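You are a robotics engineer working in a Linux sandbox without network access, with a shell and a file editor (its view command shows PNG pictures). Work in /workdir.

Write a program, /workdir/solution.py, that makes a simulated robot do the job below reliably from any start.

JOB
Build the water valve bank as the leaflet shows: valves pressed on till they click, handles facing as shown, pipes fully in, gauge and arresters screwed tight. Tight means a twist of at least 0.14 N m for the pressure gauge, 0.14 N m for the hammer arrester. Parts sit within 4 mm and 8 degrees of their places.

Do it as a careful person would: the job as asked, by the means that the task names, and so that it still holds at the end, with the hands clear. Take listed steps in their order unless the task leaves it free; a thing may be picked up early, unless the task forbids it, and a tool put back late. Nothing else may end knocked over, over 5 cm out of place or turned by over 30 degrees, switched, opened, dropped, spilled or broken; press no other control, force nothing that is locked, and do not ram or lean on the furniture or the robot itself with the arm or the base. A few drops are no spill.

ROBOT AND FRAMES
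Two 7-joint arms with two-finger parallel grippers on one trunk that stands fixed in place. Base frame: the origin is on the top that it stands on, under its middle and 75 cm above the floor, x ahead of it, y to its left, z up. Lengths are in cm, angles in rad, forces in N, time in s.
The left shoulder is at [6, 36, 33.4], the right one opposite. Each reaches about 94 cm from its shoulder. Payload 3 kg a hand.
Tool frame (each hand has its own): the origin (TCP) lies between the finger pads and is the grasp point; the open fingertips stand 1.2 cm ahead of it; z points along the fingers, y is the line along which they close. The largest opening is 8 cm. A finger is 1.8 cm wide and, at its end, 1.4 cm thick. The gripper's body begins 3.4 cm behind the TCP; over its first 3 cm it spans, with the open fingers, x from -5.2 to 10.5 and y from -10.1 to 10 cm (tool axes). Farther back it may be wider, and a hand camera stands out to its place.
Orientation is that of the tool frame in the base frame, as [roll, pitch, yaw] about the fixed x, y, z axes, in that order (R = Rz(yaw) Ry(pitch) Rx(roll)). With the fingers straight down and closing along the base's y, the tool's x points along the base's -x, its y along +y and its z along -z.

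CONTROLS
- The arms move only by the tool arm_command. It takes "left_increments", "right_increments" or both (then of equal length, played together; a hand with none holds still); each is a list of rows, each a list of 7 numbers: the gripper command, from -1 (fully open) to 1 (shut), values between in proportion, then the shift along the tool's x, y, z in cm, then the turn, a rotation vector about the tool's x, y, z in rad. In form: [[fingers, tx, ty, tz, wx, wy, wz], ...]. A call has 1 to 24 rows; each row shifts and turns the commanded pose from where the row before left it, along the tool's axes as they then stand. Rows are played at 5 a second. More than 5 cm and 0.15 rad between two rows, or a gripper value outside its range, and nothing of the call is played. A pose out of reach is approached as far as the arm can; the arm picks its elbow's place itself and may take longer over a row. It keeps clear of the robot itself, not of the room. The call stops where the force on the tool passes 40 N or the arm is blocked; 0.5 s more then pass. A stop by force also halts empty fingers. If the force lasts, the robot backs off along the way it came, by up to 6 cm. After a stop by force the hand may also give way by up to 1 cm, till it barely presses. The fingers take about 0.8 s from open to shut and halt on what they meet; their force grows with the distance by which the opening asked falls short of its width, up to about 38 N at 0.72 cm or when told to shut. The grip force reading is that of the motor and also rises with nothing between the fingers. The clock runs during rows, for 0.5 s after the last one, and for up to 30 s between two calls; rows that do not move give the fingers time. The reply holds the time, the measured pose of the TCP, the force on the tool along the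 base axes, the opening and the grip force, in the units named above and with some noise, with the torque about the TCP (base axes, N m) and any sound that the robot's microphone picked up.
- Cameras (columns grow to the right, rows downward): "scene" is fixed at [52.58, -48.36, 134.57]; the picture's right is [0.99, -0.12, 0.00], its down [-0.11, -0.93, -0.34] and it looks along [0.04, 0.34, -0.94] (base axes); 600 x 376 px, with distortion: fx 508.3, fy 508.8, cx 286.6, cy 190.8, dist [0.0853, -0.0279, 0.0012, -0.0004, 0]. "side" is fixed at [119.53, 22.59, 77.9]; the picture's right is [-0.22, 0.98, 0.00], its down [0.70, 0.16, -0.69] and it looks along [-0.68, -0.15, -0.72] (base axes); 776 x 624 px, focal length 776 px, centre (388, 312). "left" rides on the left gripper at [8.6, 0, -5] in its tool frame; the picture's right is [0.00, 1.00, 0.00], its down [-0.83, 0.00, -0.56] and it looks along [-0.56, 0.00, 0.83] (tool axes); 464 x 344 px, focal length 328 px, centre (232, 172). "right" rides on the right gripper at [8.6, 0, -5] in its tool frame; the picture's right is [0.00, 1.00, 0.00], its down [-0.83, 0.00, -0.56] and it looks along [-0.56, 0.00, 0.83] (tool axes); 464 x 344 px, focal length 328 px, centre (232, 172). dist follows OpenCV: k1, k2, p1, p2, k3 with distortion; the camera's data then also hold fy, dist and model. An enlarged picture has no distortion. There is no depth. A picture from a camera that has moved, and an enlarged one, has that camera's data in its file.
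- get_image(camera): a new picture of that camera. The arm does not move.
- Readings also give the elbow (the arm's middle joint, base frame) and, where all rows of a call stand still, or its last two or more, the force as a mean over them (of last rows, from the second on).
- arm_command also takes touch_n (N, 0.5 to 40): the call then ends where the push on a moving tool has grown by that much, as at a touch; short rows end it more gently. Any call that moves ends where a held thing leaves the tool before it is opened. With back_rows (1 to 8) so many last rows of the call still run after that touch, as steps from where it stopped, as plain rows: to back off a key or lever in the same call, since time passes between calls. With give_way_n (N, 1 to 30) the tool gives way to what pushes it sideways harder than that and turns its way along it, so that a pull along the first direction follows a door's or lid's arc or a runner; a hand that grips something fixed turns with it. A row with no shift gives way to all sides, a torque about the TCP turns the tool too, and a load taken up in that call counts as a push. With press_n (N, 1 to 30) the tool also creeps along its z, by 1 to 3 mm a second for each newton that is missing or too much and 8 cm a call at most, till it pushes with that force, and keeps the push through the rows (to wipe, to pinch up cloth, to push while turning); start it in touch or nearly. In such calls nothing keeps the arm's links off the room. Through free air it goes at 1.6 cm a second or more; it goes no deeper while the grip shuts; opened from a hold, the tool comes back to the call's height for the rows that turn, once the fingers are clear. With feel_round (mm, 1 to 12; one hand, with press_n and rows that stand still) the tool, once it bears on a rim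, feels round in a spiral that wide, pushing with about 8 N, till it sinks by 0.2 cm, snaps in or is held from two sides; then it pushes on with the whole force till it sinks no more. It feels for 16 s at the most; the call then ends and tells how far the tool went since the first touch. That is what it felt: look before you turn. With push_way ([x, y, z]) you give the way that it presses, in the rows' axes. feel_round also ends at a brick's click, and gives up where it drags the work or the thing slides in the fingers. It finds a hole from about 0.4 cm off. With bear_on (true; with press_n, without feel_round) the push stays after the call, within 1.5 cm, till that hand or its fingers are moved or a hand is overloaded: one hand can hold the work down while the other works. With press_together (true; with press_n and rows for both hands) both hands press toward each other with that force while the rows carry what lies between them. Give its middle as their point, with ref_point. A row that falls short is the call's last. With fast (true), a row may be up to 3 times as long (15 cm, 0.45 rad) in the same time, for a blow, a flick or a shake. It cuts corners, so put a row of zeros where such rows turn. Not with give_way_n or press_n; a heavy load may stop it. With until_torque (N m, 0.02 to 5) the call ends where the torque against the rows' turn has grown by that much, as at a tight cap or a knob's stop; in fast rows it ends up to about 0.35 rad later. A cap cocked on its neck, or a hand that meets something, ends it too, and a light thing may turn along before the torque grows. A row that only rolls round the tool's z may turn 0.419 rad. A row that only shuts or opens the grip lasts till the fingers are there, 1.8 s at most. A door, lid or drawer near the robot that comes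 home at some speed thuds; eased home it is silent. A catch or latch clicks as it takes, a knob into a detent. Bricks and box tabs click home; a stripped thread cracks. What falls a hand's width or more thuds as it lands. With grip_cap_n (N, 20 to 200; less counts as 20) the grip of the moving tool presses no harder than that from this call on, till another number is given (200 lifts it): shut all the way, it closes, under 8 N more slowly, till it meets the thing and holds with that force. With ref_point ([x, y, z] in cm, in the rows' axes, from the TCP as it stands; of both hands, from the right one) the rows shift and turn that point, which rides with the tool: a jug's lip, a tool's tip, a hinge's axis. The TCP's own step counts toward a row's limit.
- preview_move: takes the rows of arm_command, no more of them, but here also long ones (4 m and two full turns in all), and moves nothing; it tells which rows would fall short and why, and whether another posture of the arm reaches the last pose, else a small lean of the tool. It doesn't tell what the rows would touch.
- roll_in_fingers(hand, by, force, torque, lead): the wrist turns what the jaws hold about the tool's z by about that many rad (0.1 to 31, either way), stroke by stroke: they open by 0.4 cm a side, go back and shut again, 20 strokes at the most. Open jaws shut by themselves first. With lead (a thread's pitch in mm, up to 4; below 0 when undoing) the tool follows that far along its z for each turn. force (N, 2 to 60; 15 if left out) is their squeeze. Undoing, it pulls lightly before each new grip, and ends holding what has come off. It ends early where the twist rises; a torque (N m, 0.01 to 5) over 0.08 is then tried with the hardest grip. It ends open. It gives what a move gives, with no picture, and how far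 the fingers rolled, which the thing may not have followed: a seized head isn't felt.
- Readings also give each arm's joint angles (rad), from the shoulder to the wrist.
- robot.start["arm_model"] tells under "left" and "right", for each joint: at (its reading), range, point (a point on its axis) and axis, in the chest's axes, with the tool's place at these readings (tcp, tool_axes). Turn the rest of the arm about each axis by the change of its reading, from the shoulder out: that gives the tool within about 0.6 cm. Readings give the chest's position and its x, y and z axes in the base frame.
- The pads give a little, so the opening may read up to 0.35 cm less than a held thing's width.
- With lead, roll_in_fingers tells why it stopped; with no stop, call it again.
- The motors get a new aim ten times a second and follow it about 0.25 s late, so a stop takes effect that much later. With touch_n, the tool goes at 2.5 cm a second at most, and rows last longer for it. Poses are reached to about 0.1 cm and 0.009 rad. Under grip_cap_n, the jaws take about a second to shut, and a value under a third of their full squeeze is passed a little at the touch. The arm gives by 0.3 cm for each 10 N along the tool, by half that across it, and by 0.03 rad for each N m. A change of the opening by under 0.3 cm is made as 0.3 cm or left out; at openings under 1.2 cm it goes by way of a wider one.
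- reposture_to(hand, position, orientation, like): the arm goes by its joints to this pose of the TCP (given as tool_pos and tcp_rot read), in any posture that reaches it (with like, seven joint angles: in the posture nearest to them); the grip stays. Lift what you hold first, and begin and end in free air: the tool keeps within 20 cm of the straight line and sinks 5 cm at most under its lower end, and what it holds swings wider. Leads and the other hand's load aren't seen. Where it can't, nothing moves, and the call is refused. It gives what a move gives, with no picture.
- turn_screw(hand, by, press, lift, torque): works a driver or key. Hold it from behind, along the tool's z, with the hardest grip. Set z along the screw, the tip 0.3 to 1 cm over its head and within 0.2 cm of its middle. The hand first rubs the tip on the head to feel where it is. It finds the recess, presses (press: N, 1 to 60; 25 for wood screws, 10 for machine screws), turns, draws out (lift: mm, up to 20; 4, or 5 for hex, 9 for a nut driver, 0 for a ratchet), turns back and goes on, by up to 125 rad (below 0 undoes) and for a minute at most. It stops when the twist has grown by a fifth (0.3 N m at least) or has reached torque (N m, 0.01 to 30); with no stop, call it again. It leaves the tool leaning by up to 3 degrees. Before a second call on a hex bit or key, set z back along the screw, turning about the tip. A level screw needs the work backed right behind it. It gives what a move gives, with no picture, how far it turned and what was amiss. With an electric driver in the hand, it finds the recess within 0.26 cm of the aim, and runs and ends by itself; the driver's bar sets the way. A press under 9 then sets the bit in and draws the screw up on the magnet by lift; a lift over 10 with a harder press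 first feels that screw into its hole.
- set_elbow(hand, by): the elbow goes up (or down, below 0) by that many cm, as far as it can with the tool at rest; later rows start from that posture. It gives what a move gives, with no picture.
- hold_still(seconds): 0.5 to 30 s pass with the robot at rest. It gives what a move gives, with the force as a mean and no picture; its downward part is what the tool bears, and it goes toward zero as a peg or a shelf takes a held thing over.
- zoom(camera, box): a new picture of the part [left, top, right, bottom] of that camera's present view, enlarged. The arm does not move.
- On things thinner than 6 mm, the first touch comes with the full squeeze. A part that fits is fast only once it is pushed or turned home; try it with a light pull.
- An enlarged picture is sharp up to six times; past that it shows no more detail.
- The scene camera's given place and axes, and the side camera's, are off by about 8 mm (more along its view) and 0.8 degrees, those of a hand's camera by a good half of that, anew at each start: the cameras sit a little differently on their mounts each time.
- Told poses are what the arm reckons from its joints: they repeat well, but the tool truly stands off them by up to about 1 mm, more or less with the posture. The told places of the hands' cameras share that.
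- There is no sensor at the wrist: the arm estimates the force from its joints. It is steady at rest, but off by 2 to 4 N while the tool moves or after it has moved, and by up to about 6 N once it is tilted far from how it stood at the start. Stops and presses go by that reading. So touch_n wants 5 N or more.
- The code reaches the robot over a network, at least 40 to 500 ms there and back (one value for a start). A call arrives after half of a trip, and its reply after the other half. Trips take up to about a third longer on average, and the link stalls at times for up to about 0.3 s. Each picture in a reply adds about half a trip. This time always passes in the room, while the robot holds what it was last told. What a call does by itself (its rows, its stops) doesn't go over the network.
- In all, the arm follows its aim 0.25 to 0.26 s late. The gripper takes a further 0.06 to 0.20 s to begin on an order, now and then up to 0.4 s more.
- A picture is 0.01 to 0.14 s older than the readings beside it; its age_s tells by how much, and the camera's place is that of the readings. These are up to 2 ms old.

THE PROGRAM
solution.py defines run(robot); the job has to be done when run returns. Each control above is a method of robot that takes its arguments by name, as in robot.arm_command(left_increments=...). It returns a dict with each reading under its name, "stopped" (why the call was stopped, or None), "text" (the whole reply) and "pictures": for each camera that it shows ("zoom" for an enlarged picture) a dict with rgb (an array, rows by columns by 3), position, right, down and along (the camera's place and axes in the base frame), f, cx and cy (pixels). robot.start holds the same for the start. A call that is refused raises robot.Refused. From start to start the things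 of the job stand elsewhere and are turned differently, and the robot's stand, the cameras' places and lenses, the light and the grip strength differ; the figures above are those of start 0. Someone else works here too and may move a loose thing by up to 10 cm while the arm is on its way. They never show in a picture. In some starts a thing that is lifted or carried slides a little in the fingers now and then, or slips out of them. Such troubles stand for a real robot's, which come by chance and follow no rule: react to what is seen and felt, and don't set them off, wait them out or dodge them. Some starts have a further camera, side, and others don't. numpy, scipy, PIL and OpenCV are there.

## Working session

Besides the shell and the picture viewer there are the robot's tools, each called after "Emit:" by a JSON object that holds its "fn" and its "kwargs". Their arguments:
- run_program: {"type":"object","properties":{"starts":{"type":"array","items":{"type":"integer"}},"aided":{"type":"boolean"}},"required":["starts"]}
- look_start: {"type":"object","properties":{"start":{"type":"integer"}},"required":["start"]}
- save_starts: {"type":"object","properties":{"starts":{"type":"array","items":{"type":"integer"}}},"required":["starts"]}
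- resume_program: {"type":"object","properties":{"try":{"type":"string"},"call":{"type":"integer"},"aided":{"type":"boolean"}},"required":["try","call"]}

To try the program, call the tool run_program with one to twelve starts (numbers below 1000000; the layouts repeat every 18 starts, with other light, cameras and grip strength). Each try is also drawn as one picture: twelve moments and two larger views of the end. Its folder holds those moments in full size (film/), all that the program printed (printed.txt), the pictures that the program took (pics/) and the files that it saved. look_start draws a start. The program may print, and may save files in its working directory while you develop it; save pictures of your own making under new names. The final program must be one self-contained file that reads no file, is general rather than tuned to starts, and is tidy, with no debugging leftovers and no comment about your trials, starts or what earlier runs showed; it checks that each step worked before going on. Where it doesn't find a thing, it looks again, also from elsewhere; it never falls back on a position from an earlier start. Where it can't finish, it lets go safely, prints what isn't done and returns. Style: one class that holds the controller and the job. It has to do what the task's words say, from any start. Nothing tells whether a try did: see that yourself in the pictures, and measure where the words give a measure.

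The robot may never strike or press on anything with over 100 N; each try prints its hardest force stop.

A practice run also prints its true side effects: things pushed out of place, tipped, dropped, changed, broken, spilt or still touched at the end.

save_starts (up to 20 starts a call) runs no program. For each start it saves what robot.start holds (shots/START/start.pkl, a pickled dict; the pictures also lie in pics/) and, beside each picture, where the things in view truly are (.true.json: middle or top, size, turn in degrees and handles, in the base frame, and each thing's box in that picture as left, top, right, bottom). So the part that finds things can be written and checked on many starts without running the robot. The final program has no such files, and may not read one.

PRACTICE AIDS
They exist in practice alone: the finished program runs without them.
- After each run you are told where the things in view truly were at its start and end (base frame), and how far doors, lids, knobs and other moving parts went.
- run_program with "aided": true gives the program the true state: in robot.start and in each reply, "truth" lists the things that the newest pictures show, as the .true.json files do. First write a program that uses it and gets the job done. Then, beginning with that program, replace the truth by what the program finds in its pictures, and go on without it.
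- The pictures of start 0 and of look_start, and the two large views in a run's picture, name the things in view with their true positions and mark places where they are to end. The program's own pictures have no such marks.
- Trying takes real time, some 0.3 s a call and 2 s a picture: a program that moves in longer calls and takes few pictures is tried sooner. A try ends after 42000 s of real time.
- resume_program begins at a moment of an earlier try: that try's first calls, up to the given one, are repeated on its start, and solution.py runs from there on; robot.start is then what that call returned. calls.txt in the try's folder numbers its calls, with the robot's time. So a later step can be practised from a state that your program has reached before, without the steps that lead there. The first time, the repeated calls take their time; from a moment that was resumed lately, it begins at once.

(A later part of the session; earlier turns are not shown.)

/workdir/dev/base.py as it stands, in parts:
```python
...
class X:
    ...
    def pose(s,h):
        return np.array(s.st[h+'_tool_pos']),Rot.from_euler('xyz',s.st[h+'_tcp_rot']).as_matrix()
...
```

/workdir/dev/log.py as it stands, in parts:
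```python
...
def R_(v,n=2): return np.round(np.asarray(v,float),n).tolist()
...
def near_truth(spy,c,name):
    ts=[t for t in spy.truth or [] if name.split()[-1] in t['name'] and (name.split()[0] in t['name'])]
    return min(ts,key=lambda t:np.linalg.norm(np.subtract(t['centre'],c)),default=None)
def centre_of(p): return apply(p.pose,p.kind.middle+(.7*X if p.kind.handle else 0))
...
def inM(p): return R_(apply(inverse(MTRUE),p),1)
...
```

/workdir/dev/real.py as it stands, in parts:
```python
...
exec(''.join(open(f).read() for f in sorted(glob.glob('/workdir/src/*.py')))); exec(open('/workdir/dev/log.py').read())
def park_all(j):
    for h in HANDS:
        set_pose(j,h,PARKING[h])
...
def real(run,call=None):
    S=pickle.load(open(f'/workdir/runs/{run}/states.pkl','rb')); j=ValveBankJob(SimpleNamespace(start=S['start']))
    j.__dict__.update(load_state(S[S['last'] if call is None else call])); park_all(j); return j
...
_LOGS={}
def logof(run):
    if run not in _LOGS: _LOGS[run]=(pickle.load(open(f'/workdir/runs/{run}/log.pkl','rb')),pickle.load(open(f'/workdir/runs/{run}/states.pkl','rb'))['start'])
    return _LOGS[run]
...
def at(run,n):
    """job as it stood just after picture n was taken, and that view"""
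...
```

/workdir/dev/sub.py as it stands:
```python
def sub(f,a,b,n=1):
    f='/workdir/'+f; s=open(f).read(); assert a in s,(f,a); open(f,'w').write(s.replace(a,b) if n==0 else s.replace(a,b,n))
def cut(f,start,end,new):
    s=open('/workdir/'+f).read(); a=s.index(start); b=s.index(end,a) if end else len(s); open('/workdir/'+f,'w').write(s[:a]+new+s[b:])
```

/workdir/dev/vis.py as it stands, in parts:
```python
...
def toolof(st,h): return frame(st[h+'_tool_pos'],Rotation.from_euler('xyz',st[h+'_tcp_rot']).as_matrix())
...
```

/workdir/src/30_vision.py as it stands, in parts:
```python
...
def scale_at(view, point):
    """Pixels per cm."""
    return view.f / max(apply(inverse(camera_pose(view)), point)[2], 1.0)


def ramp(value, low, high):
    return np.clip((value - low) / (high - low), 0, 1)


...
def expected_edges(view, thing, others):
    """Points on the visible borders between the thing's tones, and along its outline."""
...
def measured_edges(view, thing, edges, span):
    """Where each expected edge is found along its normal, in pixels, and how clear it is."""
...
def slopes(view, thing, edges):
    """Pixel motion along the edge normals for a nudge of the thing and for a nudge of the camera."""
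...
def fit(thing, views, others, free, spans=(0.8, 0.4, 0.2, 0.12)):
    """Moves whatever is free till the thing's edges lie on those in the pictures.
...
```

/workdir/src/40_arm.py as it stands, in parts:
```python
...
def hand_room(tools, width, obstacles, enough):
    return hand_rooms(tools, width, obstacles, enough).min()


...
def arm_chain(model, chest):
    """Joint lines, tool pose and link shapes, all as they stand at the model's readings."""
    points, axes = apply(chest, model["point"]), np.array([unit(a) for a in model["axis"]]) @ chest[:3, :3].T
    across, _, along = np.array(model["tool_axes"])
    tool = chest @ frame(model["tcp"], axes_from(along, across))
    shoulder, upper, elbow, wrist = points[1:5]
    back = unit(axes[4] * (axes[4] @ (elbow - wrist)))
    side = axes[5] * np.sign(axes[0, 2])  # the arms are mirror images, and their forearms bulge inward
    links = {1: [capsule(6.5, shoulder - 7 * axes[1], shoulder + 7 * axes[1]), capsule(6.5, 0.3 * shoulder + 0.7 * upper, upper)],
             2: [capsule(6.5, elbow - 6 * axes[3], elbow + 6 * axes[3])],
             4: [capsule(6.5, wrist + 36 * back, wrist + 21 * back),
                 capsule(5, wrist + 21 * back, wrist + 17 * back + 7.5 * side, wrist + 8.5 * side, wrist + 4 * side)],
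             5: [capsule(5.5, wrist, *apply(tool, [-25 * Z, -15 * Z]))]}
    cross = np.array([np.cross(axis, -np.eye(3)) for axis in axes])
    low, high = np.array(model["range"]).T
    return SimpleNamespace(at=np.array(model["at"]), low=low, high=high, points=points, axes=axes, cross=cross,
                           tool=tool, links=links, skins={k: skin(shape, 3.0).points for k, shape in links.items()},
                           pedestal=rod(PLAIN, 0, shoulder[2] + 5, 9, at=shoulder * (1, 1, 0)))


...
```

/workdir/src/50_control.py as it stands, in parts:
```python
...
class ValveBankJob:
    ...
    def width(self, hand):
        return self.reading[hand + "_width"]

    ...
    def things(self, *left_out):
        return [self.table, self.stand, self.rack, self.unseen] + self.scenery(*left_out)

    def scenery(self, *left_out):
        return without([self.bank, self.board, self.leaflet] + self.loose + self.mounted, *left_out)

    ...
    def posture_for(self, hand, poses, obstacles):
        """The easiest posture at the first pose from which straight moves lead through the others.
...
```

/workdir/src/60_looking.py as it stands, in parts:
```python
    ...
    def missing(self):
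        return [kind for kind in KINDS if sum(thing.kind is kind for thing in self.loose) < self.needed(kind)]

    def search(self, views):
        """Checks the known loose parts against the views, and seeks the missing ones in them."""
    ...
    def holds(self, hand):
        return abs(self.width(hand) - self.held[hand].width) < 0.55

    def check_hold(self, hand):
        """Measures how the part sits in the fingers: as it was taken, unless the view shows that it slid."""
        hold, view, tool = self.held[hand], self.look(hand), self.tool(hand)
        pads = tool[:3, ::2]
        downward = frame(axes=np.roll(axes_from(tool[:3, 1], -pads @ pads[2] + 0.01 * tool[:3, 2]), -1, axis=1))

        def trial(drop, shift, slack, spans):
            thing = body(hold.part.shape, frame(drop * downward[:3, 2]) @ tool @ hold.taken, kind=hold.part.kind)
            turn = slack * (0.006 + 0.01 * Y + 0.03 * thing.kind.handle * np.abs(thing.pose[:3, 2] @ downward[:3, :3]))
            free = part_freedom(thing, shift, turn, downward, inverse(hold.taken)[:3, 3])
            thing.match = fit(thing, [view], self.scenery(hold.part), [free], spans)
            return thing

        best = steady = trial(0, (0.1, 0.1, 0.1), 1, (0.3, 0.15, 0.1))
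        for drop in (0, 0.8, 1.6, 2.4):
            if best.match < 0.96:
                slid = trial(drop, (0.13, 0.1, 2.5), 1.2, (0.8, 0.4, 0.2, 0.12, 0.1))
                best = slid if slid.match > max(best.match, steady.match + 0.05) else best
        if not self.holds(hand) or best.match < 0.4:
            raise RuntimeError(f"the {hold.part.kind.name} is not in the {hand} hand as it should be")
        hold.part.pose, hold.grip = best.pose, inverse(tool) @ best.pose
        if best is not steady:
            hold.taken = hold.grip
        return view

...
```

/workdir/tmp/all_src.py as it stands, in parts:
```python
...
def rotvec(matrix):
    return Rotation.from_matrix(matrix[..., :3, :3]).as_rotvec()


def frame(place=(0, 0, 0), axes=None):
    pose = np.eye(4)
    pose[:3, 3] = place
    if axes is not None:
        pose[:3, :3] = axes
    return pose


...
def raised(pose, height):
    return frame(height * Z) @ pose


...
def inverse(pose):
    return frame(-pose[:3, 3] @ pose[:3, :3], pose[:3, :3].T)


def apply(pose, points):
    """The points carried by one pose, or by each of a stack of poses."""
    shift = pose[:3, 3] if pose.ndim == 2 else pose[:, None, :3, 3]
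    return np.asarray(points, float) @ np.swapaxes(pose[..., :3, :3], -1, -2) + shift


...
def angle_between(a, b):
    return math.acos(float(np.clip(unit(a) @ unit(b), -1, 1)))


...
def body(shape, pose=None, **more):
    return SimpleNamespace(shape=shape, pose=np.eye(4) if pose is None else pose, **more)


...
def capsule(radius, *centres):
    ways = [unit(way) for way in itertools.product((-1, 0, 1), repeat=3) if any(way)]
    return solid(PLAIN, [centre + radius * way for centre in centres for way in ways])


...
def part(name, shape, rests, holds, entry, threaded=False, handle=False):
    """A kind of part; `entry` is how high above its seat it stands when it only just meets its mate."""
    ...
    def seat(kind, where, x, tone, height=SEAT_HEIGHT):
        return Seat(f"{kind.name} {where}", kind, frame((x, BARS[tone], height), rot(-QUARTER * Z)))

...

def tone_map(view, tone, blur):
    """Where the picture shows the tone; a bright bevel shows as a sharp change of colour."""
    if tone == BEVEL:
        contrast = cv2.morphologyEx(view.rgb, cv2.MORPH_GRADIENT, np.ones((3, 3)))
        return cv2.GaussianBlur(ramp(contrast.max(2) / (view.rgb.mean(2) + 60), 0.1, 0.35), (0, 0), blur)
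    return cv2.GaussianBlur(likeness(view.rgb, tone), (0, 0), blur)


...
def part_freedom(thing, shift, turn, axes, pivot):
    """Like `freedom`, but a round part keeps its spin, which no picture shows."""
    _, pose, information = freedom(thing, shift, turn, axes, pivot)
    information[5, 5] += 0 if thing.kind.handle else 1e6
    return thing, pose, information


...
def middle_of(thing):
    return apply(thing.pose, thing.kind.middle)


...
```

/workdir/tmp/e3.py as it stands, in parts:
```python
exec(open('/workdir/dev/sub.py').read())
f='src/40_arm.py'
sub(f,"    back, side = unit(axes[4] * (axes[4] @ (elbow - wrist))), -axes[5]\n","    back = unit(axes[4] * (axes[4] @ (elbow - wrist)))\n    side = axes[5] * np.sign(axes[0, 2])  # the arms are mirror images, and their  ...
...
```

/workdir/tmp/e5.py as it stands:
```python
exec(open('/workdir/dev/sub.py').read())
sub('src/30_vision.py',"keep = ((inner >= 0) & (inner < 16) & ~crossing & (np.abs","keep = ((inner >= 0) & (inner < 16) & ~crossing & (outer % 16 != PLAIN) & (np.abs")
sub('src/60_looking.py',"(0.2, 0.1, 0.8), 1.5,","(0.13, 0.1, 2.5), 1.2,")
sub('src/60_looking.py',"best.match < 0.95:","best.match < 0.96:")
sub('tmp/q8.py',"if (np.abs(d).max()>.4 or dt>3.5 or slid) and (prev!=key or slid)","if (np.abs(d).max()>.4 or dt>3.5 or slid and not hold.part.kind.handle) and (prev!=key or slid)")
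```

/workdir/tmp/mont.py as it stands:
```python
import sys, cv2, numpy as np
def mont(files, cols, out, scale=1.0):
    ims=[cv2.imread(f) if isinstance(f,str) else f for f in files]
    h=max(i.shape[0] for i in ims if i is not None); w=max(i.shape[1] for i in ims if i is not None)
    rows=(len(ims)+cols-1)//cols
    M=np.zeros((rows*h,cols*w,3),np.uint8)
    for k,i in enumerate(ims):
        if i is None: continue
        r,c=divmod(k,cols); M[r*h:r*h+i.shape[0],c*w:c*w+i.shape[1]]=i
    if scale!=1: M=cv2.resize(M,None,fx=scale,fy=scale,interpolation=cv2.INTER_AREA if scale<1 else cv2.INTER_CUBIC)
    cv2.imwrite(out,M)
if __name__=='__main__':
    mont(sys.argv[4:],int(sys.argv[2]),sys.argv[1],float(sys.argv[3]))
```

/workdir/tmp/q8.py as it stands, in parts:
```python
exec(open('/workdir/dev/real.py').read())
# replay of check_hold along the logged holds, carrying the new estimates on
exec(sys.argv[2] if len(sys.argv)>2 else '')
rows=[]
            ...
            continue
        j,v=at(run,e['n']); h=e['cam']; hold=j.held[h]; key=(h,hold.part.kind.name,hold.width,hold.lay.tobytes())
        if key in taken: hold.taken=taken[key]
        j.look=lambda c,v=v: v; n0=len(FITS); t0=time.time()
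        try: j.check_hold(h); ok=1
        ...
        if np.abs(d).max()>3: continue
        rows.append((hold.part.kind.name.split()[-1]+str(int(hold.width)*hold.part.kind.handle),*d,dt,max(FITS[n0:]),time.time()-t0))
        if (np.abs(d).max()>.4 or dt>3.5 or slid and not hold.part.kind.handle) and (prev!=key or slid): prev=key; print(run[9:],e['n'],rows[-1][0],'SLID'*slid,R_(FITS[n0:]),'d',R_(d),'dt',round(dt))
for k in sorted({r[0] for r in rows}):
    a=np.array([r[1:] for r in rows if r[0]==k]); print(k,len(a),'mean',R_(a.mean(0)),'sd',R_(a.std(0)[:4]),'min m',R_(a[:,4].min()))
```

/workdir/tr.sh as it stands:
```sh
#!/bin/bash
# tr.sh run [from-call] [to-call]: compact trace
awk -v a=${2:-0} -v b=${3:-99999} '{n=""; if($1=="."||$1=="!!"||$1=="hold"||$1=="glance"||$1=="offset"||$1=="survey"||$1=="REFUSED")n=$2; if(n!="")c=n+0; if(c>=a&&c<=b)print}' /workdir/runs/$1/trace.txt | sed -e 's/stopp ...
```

View /workdir/tmp/v.png

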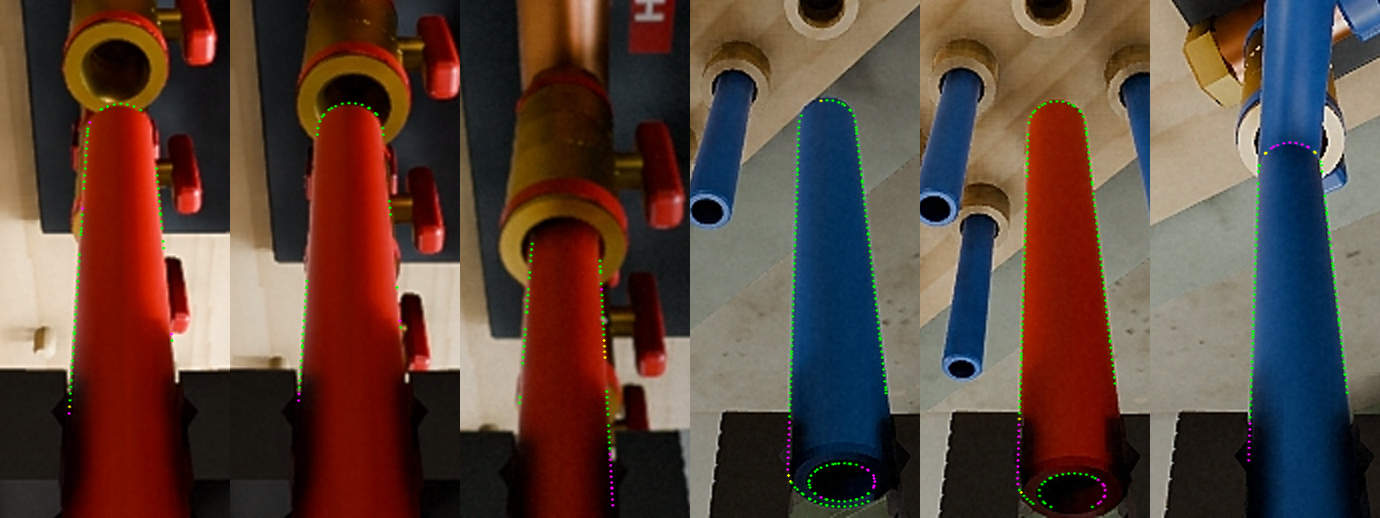

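```bash
cd /workdir && cat > tmp/e6.py <<'EOF'
exec(open('/workdir/dev/sub.py').read())
sub('src/30_vision.py',"def tone_map(",'''def pinned(thing, view, others, way):
    """The share found in place of those edges that would show a shift of the thing along the way."""
    if (edges := expected_edges(view, thing, others)) is None:
        return 0.0
    scale = scale_at(view, apply(thing.pose, edges.points.mean(0)))
    found, trust, clear = measured_edges(view, thing, edges, max(round(0.15 * scale), 3))
    trust *= ramp(np.abs(slopes(view, thing, edges)[0][:, :3] @ (way @ thing.pose[:3, :3])) / scale, 0.1, 0.25)
    return trust @ ((clear > 0.3) & (np.abs(found) < 1 + 0.08 * scale)) / max(trust.sum(), 5)


def tone_map(''')
cut('src/60_looking.py','        def trial(drop, shift, slack, spans):','        if not self.holds(hand) or best','''        others = self.scenery(hold.part)

        def trial(drop, shift, slack, spans):
            thing = body(hold.part.shape, frame(drop * downward[:3, 2]) @ tool @ hold.taken, kind=hold.part.kind)
            turn = slack * (0.006 + 0.01 * Y + 0.03 * thing.kind.handle * np.abs(thing.pose[:3, 2] @ downward[:3, :3]))
            thing.match = fit(thing, [view], others, [part_freedom(thing, shift, turn, downward, inverse(hold.taken)[:3, 3])], spans)
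            thing.merit = thing.match + pinned(thing, view, others, downward[:3, 2])
            return thing

        best = steady = trial(0, (0.1, 0.1, 0.1), 1, (0.3, 0.15, 0.1))
        for drop in (0, 0.8, 1.6, 2.4):
            if best.merit < 1.8:
                slid = trial(drop, (0.13, 0.1, 2.5), SL if hold.part.kind.handle else 1, (0.8, 0.4, 0.2, 0.12, 0.1))
                best = slid if slid.merit > max(best.merit, steady.merit + 0.2) else best
''')
sub('src/60_looking.py',"axis=1))\n\n        others","axis=1))\n        others")
sub('tmp/q8.py',"*d,dt,max(FITS[n0:]),time.time()-t0))","*d,dt,((math.degrees(math.atan2(*hold.part.pose[1::-1,0]))-t['yaw']+90)%180-90)*(hold.part.kind.handle and tilt<10),max(FITS[n0:]),time.time()-t0))")
sub('tmp/q8.py',"R_(a.std(0)[:4]),'min m',R_(a[:,4].min())","R_(a.std(0)[:5]),'max',R_(np.abs(a).max(0)[:5])")
sub('tmp/q8.py',"j,v=at(run,e['n']); h=e['cam']; hold=j.held[h];","j,v=at(run,e['n']); h=e['cam']; hold=j.held[h]\n        if ONLY not in hold.part.kind.name: continue\n       ")
sub('tmp/q8.py',"exec(sys.argv[2]","ONLY=''; exec(sys.argv[2]")
EOF
python3 tmp/e6.py; (timeout 570 python3 tmp/q8.py 021_start100,021_start186,021_start189,021_start0 "SL=3" > tmp/o0.txt 2>&1 &  timeout 570 python3 tmp/q8.py 021_start100,021_start186,021_start189,021_start0 "SL=1.2;ONLY='valve'" > tmp/o1.txt 2>&1; wait); cat tmp/o0.txt tmp/o1.txt
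```

```text
100 425 lost [0.14, 0.14, 0.05, 0.06, 0.03]
100 737 pipe0 SLID [0.82, 0.89, 0.85, 0.85, 0.85] d [-0.02, 0.12, -1.78] dt 1
100 789 pipe0 SLID [0.84, 0.85, 0.8, 0.9, 0.49] d [-0.17, 0.12, 0.1] dt 0
100 791 pipe0 SLID [0.77, 0.76, 0.87, 0.41, 0.46] d [0.12, 0.17, -0.76] dt 2
100 795 pipe0 SLID [0.88, 0.85, 0.8, 0.82, 0.94] d [0.16, 0.08, -0.4] dt 2
186 501 valve2  [0.73, 0.75, 0.75, 0.13, 0.12] d [-0.15, 0.24, -0.02] dt 4
189 78 gauge0 SLID [0.86, 0.93, 0.92, 0.18, 0.16] d [0.01, 0.19, -0.16] dt 0
189 648 pipe0 SLID [0.81, 0.81, 0.88, 0.88, 0.88] d [-0.01, 0.16, -0.08] dt 0
189 725 pipe0 SLID [0.8, 0.87, 0.86, 0.86, 0.87] d [0.23, 0.13, -0.69] dt 2
189 746 pipe0 SLID [0.7, 0.87, 0.64, 0.64, 0.63] d [0.24, 0.17, 0.0] dt 4
189 761 pipe0 SLID [0.84, 0.95, 0.64, 0.63, 0.63] d [-0.18, 0.19, 0.08] dt 2
189 1059 pipe0 SLID [0.77, 0.79, 0.85, 0.76, 0.63] d [-0.01, 0.09, 1.22] dt 1
0 78 gauge0 SLID [0.88, 0.98] d [0.21, -0.2, -0.23] dt 0
0 446 valve4  [0.5, 0.55, 0.15, 0.1, 0.08] d [0.01, -0.31, -0.53] dt 0
0 605 pipe0 SLID [0.74, 0.81, 0.8, 0.58, 0.59] d [0.16, -0.16, -1.31] dt 0
arrester0 20 mean [0.05, -0.08, 0.01, 0.36, 0.82, 0.38] sd [0.12, 0.12, 0.04, 0.19] min m 0.7
gauge0 20 mean [0.01, -0.02, -0.14, 0.38, 0.91, 0.31] sd [0.16, 0.12, 0.07, 0.46] min m 0.65
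pipe0 129 mean [0.01, 0.02, -0.03, 0.81, 0.91, 0.34] sd [0.12, 0.14, 0.29, 0.79] min m 0.77
valve2 167 mean [0.0, 0.03, -0.05, 0.66, 0.95, 0.18] sd [0.1, 0.09, 0.07, 0.65] min m 0.67
valve4 78 mean [0.09, -0.01, -0.22, 0.85, 0.82, 0.27] sd [0.09, 0.11, 0.11, 0.43] min m 0.55
valve6 5 mean [0.07, -0.05, -0.14, 0.28, 0.89, 0.4] sd [0.09, 0.1, 0.04, 0.29] min m 0.62
100 425 lost [0.14, 0.14, 0.05, 0.06, 0.03]
100 737 pipe0 SLID [0.82, 0.89, 0.85, 0.85, 0.85] d [-0.02, 0.12, -1.78] dt 1
100 789 pipe0 SLID [0.84, 0.85, 0.8, 0.9, 0.49] d [-0.17, 0.12, 0.1] dt 0
100 791 pipe0 SLID [0.77, 0.76, 0.87, 0.41, 0.46] d [0.12, 0.17, -0.76] dt 2
100 795 pipe0 SLID [0.88, 0.85, 0.8, 0.82, 0.94] d [0.16, 0.08, -0.4] dt 2
186 501 valve2  [0.73, 0.75, 0.75, 0.13, 0.12] d [-0.15, 0.24, -0.02] dt 4
189 78 gauge0 SLID [0.86, 0.93, 0.92, 0.18, 0.16] d [0.01, 0.19, -0.16] dt 0
189 648 pipe0 SLID [0.81, 0.81, 0.88, 0.88, 0.88] d [-0.01, 0.16, -0.08] dt 0
189 725 pipe0 SLID [0.8, 0.87, 0.86, 0.86, 0.87] d [0.23, 0.13, -0.69] dt 2
189 746 pipe0 SLID [0.7, 0.87, 0.64, 0.64, 0.63] d [0.24, 0.17, 0.0] dt 4
189 761 pipe0 SLID [0.84, 0.95, 0.64, 0.63, 0.63] d [-0.18, 0.19, 0.08] dt 2
189 1059 pipe0 SLID [0.77, 0.79, 0.85, 0.76, 0.63] d [-0.01, 0.09, 1.22] dt 1
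0 78 gauge0 SLID [0.88, 0.98] d [0.21, -0.2, -0.23] dt 0
0 446 valve4  [0.5, 0.55, 0.15, 0.1, 0.08] d [0.01, -0.31, -0.53] dt 0
0 605 pipe0 SLID [0.74, 0.81, 0.8, 0.58, 0.59] d [0.16, -0.16, -1.31] dt 0
arrester0 20 mean [0.05, -0.08, 0.01, 0.36, 0.82, 0.37] sd [0.12, 0.12, 0.04, 0.19] min m 0.7
gauge0 20 mean [0.01, -0.02, -0.14, 0.38, 0.91, 0.29] sd [0.16, 0.12, 0.07, 0.46] min m 0.65
pipe0 129 mean [0.01, 0.02, -0.03, 0.81, 0.91, 0.34] sd [0.12, 0.14, 0.29, 0.79] min m 0.77
valve2 167 mean [0.0, 0.03, -0.05, 0.66, 0.95, 0.18] sd [0.1, 0.09, 0.07, 0.65] min m 0.67
valve4 78 mean [0.09, -0.01, -0.22, 0.85, 0.82, 0.27] sd [0.09, 0.11, 0.11, 0.43] min m 0.55
valve6 5 mean [0.07, -0.05, -0.14, 0.28, 0.89, 0.39] sd [0.09, 0.1, 0.04, 0.29] min m 0.62Traceback (most recent call last):
  File "/workdir/tmp/e6.py", line 2, in <module>
    sub('src/30_vision.py',"def tone_map(",'''def pinned(thing, view, others, way):
    ~~~^^^^^^^^^^^^^^^^^^^^^^^^^^^^^^^^^^^^^^^^^^^^^^^^^^^^^^^^^^^^^^^^^^^^^^^^^^^^
        """The share found in place of those edges that would show a shift of the thing along the way."""
        ^^^^^^^^^^^^^^^^^^^^^^^^^^^^^^^^^^^^^^^^^^^^^^^^^^^^^^^^^^^^^^^^^^^^^^^^^^^^^^^^^^^^^^^^^^^^^^^^^
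    ...<7 lines>...
    
    
    def tone_map(''')
    ^^^^^^^^^^^^^^^^^
  File "<string>", line 2, in sub
AssertionError: ('/workdir/src/30_vision.py', 'def tone_map(')
```

```bash
cd /workdir && sed -i "s#sub('src/30_vision.py',\"def tone_map#sub('src/35_search.py',\"def tone_map#" tmp/e6.py && python3 tmp/e6.py && (timeout 570 python3 tmp/q8.py 021_start100,021_start186,021_start189,021_start0 "SL=3" > tmp/o0.txt 2>&1 &  timeout 570 python3 tmp/q8.py 021_start100,021_start186,021_start189,021_start0 "SL=1.2;ONLY='valve'" > tmp/o1.txt 2>&1; wait) && cat tmp/o0.txt tmp/o1.txt
```

```text
100 425 lost [0.14, 0.15, 0.05, 0.04, 0.02]
189 648 pipe0 SLID [0.81, 0.82, 0.87, 0.87, 0.88] d [-0.01, 0.16, -0.08] dt 0
189 725 pipe0 SLID [0.8, 0.89, 0.88, 0.88, 0.89] d [0.02, 0.14, -0.11] dt 0
189 749 pipe0 SLID [0.83, 0.9, 0.62, 0.6, 0.61] d [-0.1, 0.19, 0.1] dt 2
189 1059 pipe0 SLID [0.77, 0.8, 0.83, 0.81, 0.63] d [-0.02, 0.09, 1.11] dt 1
0 446 valve4  [0.52, 0.56, 0.19, 0.06, 0.1] d [-0.01, -0.23, -0.56] dt 1
arrester0 20 mean [0.05, -0.08, 0.01, 0.36, 0.0, 0.81, 0.35] sd [0.12, 0.12, 0.04, 0.19, 0.0] max [0.28, 0.2, 0.1, 0.75, 0.0]
gauge0 20 mean [-0.03, -0.02, -0.1, 0.43, 0.0, 0.91, 0.23] sd [0.12, 0.12, 0.04, 0.54, 0.0] max [0.26, 0.19, 0.19, 2.64, 0.0]
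pipe0 130 mean [-0.02, 0.02, 0.04, 0.68, 0.0, 0.91, 0.32] sd [0.11, 0.14, 0.12, 0.63, 0.0] max [0.33, 0.25, 1.11, 4.33, 0.0]
valve2 167 mean [0.0, 0.03, -0.05, 0.59, 31.0, 0.96, 0.11] sd [0.09, 0.08, 0.07, 0.37, 75.14] max [0.23, 0.22, 0.38, 1.66, 90.0]
valve4 78 mean [0.1, -0.01, -0.19, 0.92, 0.0, 0.84, 0.32] sd [0.09, 0.11, 0.12, 0.45, 0.0] max [0.27, 0.34, 0.56, 2.09, 0.0]
valve6 5 mean [0.07, -0.05, -0.14, 0.28, 0.0, 0.89, 0.27] sd [0.09, 0.1, 0.04, 0.29, 0.0] max [0.22, 0.16, 0.19, 0.82, 0.0]
100 425 lost [0.14, 0.14, 0.05, 0.06, 0.03]
0 446 valve4  [0.5, 0.55, 0.15, 0.1, 0.08] d [0.01, -0.31, -0.53] dt 0
valve2 167 mean [0.01, 0.03, -0.05, 0.56, 33.12, 0.96, 0.11] sd [0.09, 0.08, 0.07, 0.36, 74.19] max [0.23, 0.22, 0.38, 1.66, 90.0]
valve4 78 mean [0.09, -0.01, -0.22, 0.87, 0.0, 0.81, 0.32] sd [0.09, 0.11, 0.11, 0.42, 0.0] max [0.27, 0.34, 0.53, 2.09, 0.0]
valve6 5 mean [0.07, -0.05, -0.14, 0.28, 0.0, 0.89, 0.28] sd [0.09, 0.1, 0.04, 0.29, 0.0] max [0.22, 0.16, 0.19, 0.82, 0.0]
```

```bash
cd /workdir && sed -i 's/SL if hold.part.kind.handle else 1,/1 + hold.part.kind.handle,/' src/60_looking.py && cat > tmp/s1.py <<'EOF'
exec(open('/workdir/dev/real.py').read())
# replay of calibration and the first survey round on logged pictures
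exec(sys.argv[2] if len(sys.argv)>2 else '')
E=[]; B=[]
for run in eval(sys.argv[1]):
    L,_=logof(run); T=[]
    first=[e for e in L if e['step']==0 and not e['held'] and e['tag'].startswith('survey')]
    first=[e for e in first if not e['loose']]
    for e in first:
        for t in e['truth'] or []:
            if not any(u['name']==t['name'] and np.linalg.norm(np.subtract(u['centre'],t['centre']))<1 for u in T): T.append(t)
    V=[at(run,e['n'])[1] for e in first]; j,_=at(run,first[-1]['n']); V=[v for v,e in zip(V,first) if e['cam'] in HANDS][::-1]+[v for v,e in zip(V,first) if e['cam'] not in HANDS]
    t0=time.time(); j.search(V); bad=[]
    for p in j.loose:
        t=near_truth(SimpleNamespace(truth=T),centre_of(p),p.kind.name)
        if t is None: continue
        d=centre_of(p)-t['centre']
        if p.kind is ARRESTER and np.abs(d).max()>3: continue
        if p.kind.handle: E.append([*d,p.match])
        if np.abs(d).max()>.4 or p.match<.68: bad.append((p.kind.name,inM(middle_of(p)),R_(d),R_(p.match)))
    print(run[9:],[k.name for k in j.missing()],bad,round(time.time()-t0),flush=True); _LOGS.clear()
E=np.array(E); print(E.mean(0),E.std(0))
EOF
(timeout 575 python3 tmp/s1.py "R20[::2]" > tmp/o0.txt 2>&1 &  timeout 575 python3 tmp/s1.py "R20[1::2]" > tmp/o1.txt 2>&1; wait); cat tmp/o0.txt tmp/o1.txt
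```

```text
181 [] [] 42
183 [] [] 33
186 [] [('blue valve', [-22.7, 1.5, 3.9], [-0.17, -0.04, -0.0], 0.66)] 51
189 [] [] 34
191 [] [] 25
194 [] [] 42
[-0.001 -0.039  0.114  0.834] [0.107 0.083 0.1   0.061]
182 [] [] 27
185 [] [] 33
187 [] [] 34
190 [] [] 36
193 [] [] 36
197 [] [] 33
[-0.047 -0.057  0.148  0.847] [0.145 0.072 0.078 0.037]
```

```bash
cd /workdir && for r in 0 100 186 189; do grep -h "glance" runs/021_start$r/trace.txt | awk -v r=$r '$(NF-2)!=$NF || $3=="False" {printf "%s:%s(%s,%s/%s) ", r,$2,$3,$(NF-2),$NF}'; echo; done; cat > tmp/q10.py <<'EOF'
exec(open('/workdir/dev/real.py').read())
for run in ('021_start0','021_start100','021_start186','021_start189'):
    L,_=logof(run); seen=[]
    for e in L:
        for name,pose in e['loose']:
            k=next(k for k in KINDS if k.name==name); c=apply(pose,k.middle)
            if sum(n==name for n,_ in e['loose'])+sum(n.startswith(name) for n in e['mounted'])+sum(v[0]==name for v in e['held'].values())>sum(s.kind is k for s in STEPS) and (name,pose.tobytes())==[(n,p.tobytes()) for n,p in e['loose'] if n==name][-1] and not any(np.linalg.norm(c-s)<1 for s in seen):
                seen.append(c); print(run,e['n'],name,inM(c),R_(pose[:3,2]))
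EOF
python3 tmp/q10.py; grep -h "plan (" runs/021_start*/trace.txt | grep -c "'use', 2";  W=200 ./tr.sh 021_start100 600 626 | grep -v "^   aim"
```

```text
186:104(True,17/16) 186:106(True,17/16) 186:139(True,16/15) 186:141(True,16/15) 186:174(True,15/14) 186:176(True,15/14) 186:224(True,14/13) 186:226(True,14/13) 186:272(True,13/12) 186:279(True,13/12) 186:286(True,13/12) 186:288(True,13/12) 
189:847(True,3/4) 189:849(True,3/4) 189:945(True,3/4) 189:947(True,3/4) 189:1043(True,3/4) 189:1045(True,3/4) 189:1142(True,3/4) 189:1144(True,3/4) 
021_start0 211 red valve [-14.4, 12.3, 2.3] [0.75, 0.67, 0.0]
021_start0 377 blue valve [-35.2, -3.4, 2.4] [0.82, 0.58, 0.0]
021_start0 469 blue valve [-0.4, 14.1, 2.3] [-0.81, 0.59, 0.0]
021_start100 246 red valve [-34.5, 15.1, 2.3] [0.63, 0.78, -0.0]
021_start100 397 blue valve [-29.1, -12.3, 2.2] [0.09, -0.96, -0.25]
021_start100 510 blue valve [-20.7, 16.6, 2.3] [0.72, -0.69, 0.01]
021_start100 596 blue valve [-26.6, -0.3, 2.3] [0.62, 0.78, -0.0]
021_start186 106 red pipe [32.4, -2.7, 5.9] [0.0, 0.0, 1.0]
021_start186 212 red valve [-31.6, 10.2, 2.2] [0.64, -0.77, -0.0]
021_start186 261 red valve [-15.2, 12.1, 2.3] [0.3, 0.96, -0.0]
021_start186 405 blue valve [-29.6, -1.1, 2.2] [-0.87, -0.5, -0.01]
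021_start186 513 blue valve [-39.6, 7.8, 1.8] [-0.59, 0.8, -0.02]
021_start189 213 red valve [-31.7, 1.0, 2.4] [-0.89, 0.46, -0.0]
021_start189 436 blue valve [-40.1, -10.5, 2.3] [-0.99, 0.13, -0.05]
021_start189 528 blue valve [-15.8, 11.2, 2.3] [0.51, 0.86, 0.0]
15
  glance 603 True err[0.02,-0.18,0.12] y-39.0 t90/90 loose 8 of 8
  glance 605 True err[0.03,-0.16,0.13] y-39.0 t90/90 loose 8 of 8
  hold 611 pick m[0.83,0.84,0.84,0.05,0.07] w4.1 tcp[0.78,-0.09,2.48] ax[-0.999,-0.002,0.034] err[0.02,-0.07,0.27] y-39.0 t90/92
  meeting ([-16.6,0.0,20.0],0.76,0.0) 1.4s
  hold 613 hand_over m[0.72,0.78,0.82,0.14,0.1] w4.1 tcp[0.69,-0.16,2.61] ax[-1.0,-0.001,0.03] err[-0.0,0.18,0.08] y-66.0 t46/47
  hold 617 hand_over m[0.77,0.82,0.84,0.11,0.11] w4.1 tcp[0.7,-0.15,2.61] ax[-0.999,-0.001,0.032] err[-0.01,0.17,0.09] y-66.0 t46/47
  hold 624 hand_over m[0.56,0.94] SLID w2.64 tcp[0.1,0.06,5.42] ax[-0.006,0.004,-1.0] err[0.06,0.07,0.08] y-65.0 t47/46
   !! 626 set_on the blue valve cannot be seated the way it is held fit 0.94
blue valve at port 4: the blue valve cannot be seated the way it is held
```

```bash
cd /workdir && cat > tmp/q11.py <<'EOF'
exec(open('/workdir/dev/real.py').read())
j,v=at('021_start186',106); print([(p.kind.name,inM(middle_of(p)),R_(p.match),R_(p.pose[2,2])) for p in j.loose if not p.kind.handle])
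j,v=at('021_start100',624); j.look=lambda c:v; j.check_hold('right'); del j.look; grip=j.held['right'].grip; seat=STEPS[9]; place=j.bank.pose@seat.pose
j.held={}; park_all(j); things=j.things()
print('spin in hand',rotvec(inverse(grip))[:],inverse(grip)[:3,1])
for g in [inverse(grip)]+[g.pose for g in seat.kind.grasps if g.use==MOUNT]:
    tool=place@g; out=[]
    for h in HANDS:
        p=j.posture_for(h,[raised(tool,12),raised(tool,5),tool],things); out.append(p and R_(p[1]))
    print(R_(math.atan2(g[1,0],g[0,0])),'room',R_(hand_room([tool,raised(tool,3)],2*seat.kind.girth+1.2,things,1.2)),out)
EOF
python3 tmp/q11.py
```

```text
[('arrester', [22.1, 3.6, 5.7], 0.88, 1.0), ('arrester', [27.8, 3.6, 5.8], 0.84, 1.0), ('blue pipe', [32.5, -8.3, 5.9], 0.83, 1.0), ('blue pipe', [27.4, -2.8, 5.9], 0.82, 1.0), ('red pipe', [37.2, -5.6, 5.9], 0.81, 1.0), ('blue pipe', [22.4, -8.1, 5.9], 0.81, 1.0), ('red pipe', [22.3, -2.8, 5.9], 0.8, 1.0), ('blue pipe', [27.4, -8.2, 5.9], 0.79, 1.0), ('red pipe', [31.9, -3.9, 5.9], 0.78, 1.0), ('red pipe', [32.4, -2.7, 5.9], 0.8, 1.0)]
spin in hand [3.118 0.353 0.01 ] [ 0.223 -0.975  0.004]
0.23 room -1.24 [None, None]
3.04 room -1.18 [None, None]
2.84 room -0.49 [None, None]
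2.64 room 0.72 [None, None]
-3.04 room -1.2 [None, None]
-2.84 room -0.49 [None, None]
-2.64 room 0.8 [None, None]
-0.1 room -0.98 [None, None]
-0.3 room -0.49 [None, None]
-0.5 room 0.72 [None, None]
0.1 room -1.2 [None, None]
0.3 room -0.49 [None, None]
0.5 room 0.8 [None, None]
```

```bash
cd /workdir && cat > tmp/e7.py <<'EOF'
exec(open('/workdir/dev/sub.py').read())
f='src/40_arm.py'
sub(f,"    links = {1: [capsule(6.5, shoulder - 7 * axes[1], shoulder + 7 * axes[1]), capsule(6.5, 0.3 * shoulder + 0.7 * upper, upper)],","    links = {0: [capsule(6.5, shoulder - 7 * axes[1], shoulder + 7 * axes[1])],\n             1: [capsule(6.5, 0.3 * shoulder + 0.7 * upper, upper)],")
sub(f,"for k, shape in links.items()},","for k, shape in links.items() if k},")
EOF
python3 tmp/e7.py; cat > tmp/q12.py <<'EOF'
exec(open('/workdir/dev/real.py').read())
def spin(grip): g=inverse(grip); return (math.atan2(g[1,1],g[0,1]))%math.pi-QUARTER
for run in sys.argv[1].split(','):
    L,_=logof(run); out=[]
    for a,b in zip(L,L[1:]):
        if a['tag'].endswith('hand_over') and b['tag'].endswith('hand_over/check_hold'):
            gv=list(a['held'])[0]; j,v=at(run,b['n']); h=b['cam']; s0=spin(j.held[h].taken); j.look=lambda c:v; j.check_hold(h); del j.look
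            g=inverse(a['held'][gv][1]); ang=angle_between(toolof(a['st'],gv)[:3,1],toolof(b['st'],h)[:3,1])
            out.append(f"{b['n']}:{s0:.2f}>{spin(j.held[h].grip):.2f} w{j.width(h)} gw{a['st'][gv+'_width']} h{g[2,3]:.1f} d{g[1,3]:.1f}")
    print(run,out)
EOF
sed -i 's/^def park_all/def toolof(st,h): return frame(st[h+"_tool_pos"],Rotation.from_euler("xyz",st[h+"_tcp_rot"]).as_matrix())\ndef park_all/' dev/real.py; python3 tmp/q12.py 021_start0,021_start100,021_start186,021_start189
```

```text
021_start0 ['195:-0.50>-0.47 w2.67 gw4.09 h2.0 d0.2', '242:-0.50>-0.49 w2.67 gw4.09 h2.1 d0.3', '313:-0.50>-0.50 w2.67 gw4.09 h2.1 d0.6', '361:-0.10>-0.19 w2.6 gw4.12 h1.9 d-0.2', '407:-0.50>-0.47 w2.67 gw4.12 h2.1 d0.6', '453:0.50>0.51 w2.67 gw4.12 h2.0 d-0.1', '500:-0.50>-0.49 w2.67 gw4.09 h3.1 d0.5']
021_start100 ['231:-0.50>-0.48 w2.67 gw4.1 h2.1 d0.7', '281:0.50>0.35 w2.58 gw4.13 h2.2 d-0.2', '328:0.50>0.50 w2.69 gw4.1 h2.3 d-0.5', '381:0.50>0.49 w2.69 gw4.08 h2.2 d-0.7', '494:-0.50>-0.46 w2.65 gw4.15 h1.9 d0.8', '580:0.50>0.50 w2.69 gw4.1 h2.0 d-0.3', '624:0.50>0.23 w2.64 gw4.1 h2.6 d-0.2']
021_start186 ['196:-0.50>-0.48 w2.68 gw4.1 h2.1 d0.3', '245:-0.50>-0.49 w2.68 gw4.1 h2.2 d0.3', '360:0.50>0.43 w2.63 gw4.1 h2.1 d-0.6', '435:0.50>0.51 w2.68 gw4.1 h2.0 d-0.5', '498:-0.50>-0.26 w2.62 gw4.08 h2.0 d0.5']
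021_start189 ['198:0.50>0.46 w2.64 gw4.1 h1.9 d0.0', '266:-0.50>-0.50 w2.69 gw4.1 h2.2 d0.5', '372:-0.50>-0.54 w2.64 gw4.13 h2.0 d0.2', '420:0.50>0.55 w2.64 gw4.1 h1.2 d-0.7', '466:-0.10>-0.09 w2.69 gw4.08 h1.9 d-0.7', '512:-0.10>-0.35 w2.64 gw2.59 h1.9 d0.2', '586:0.50>0.49 w2.66 gw4.08 h2.0 d-0.6']
```

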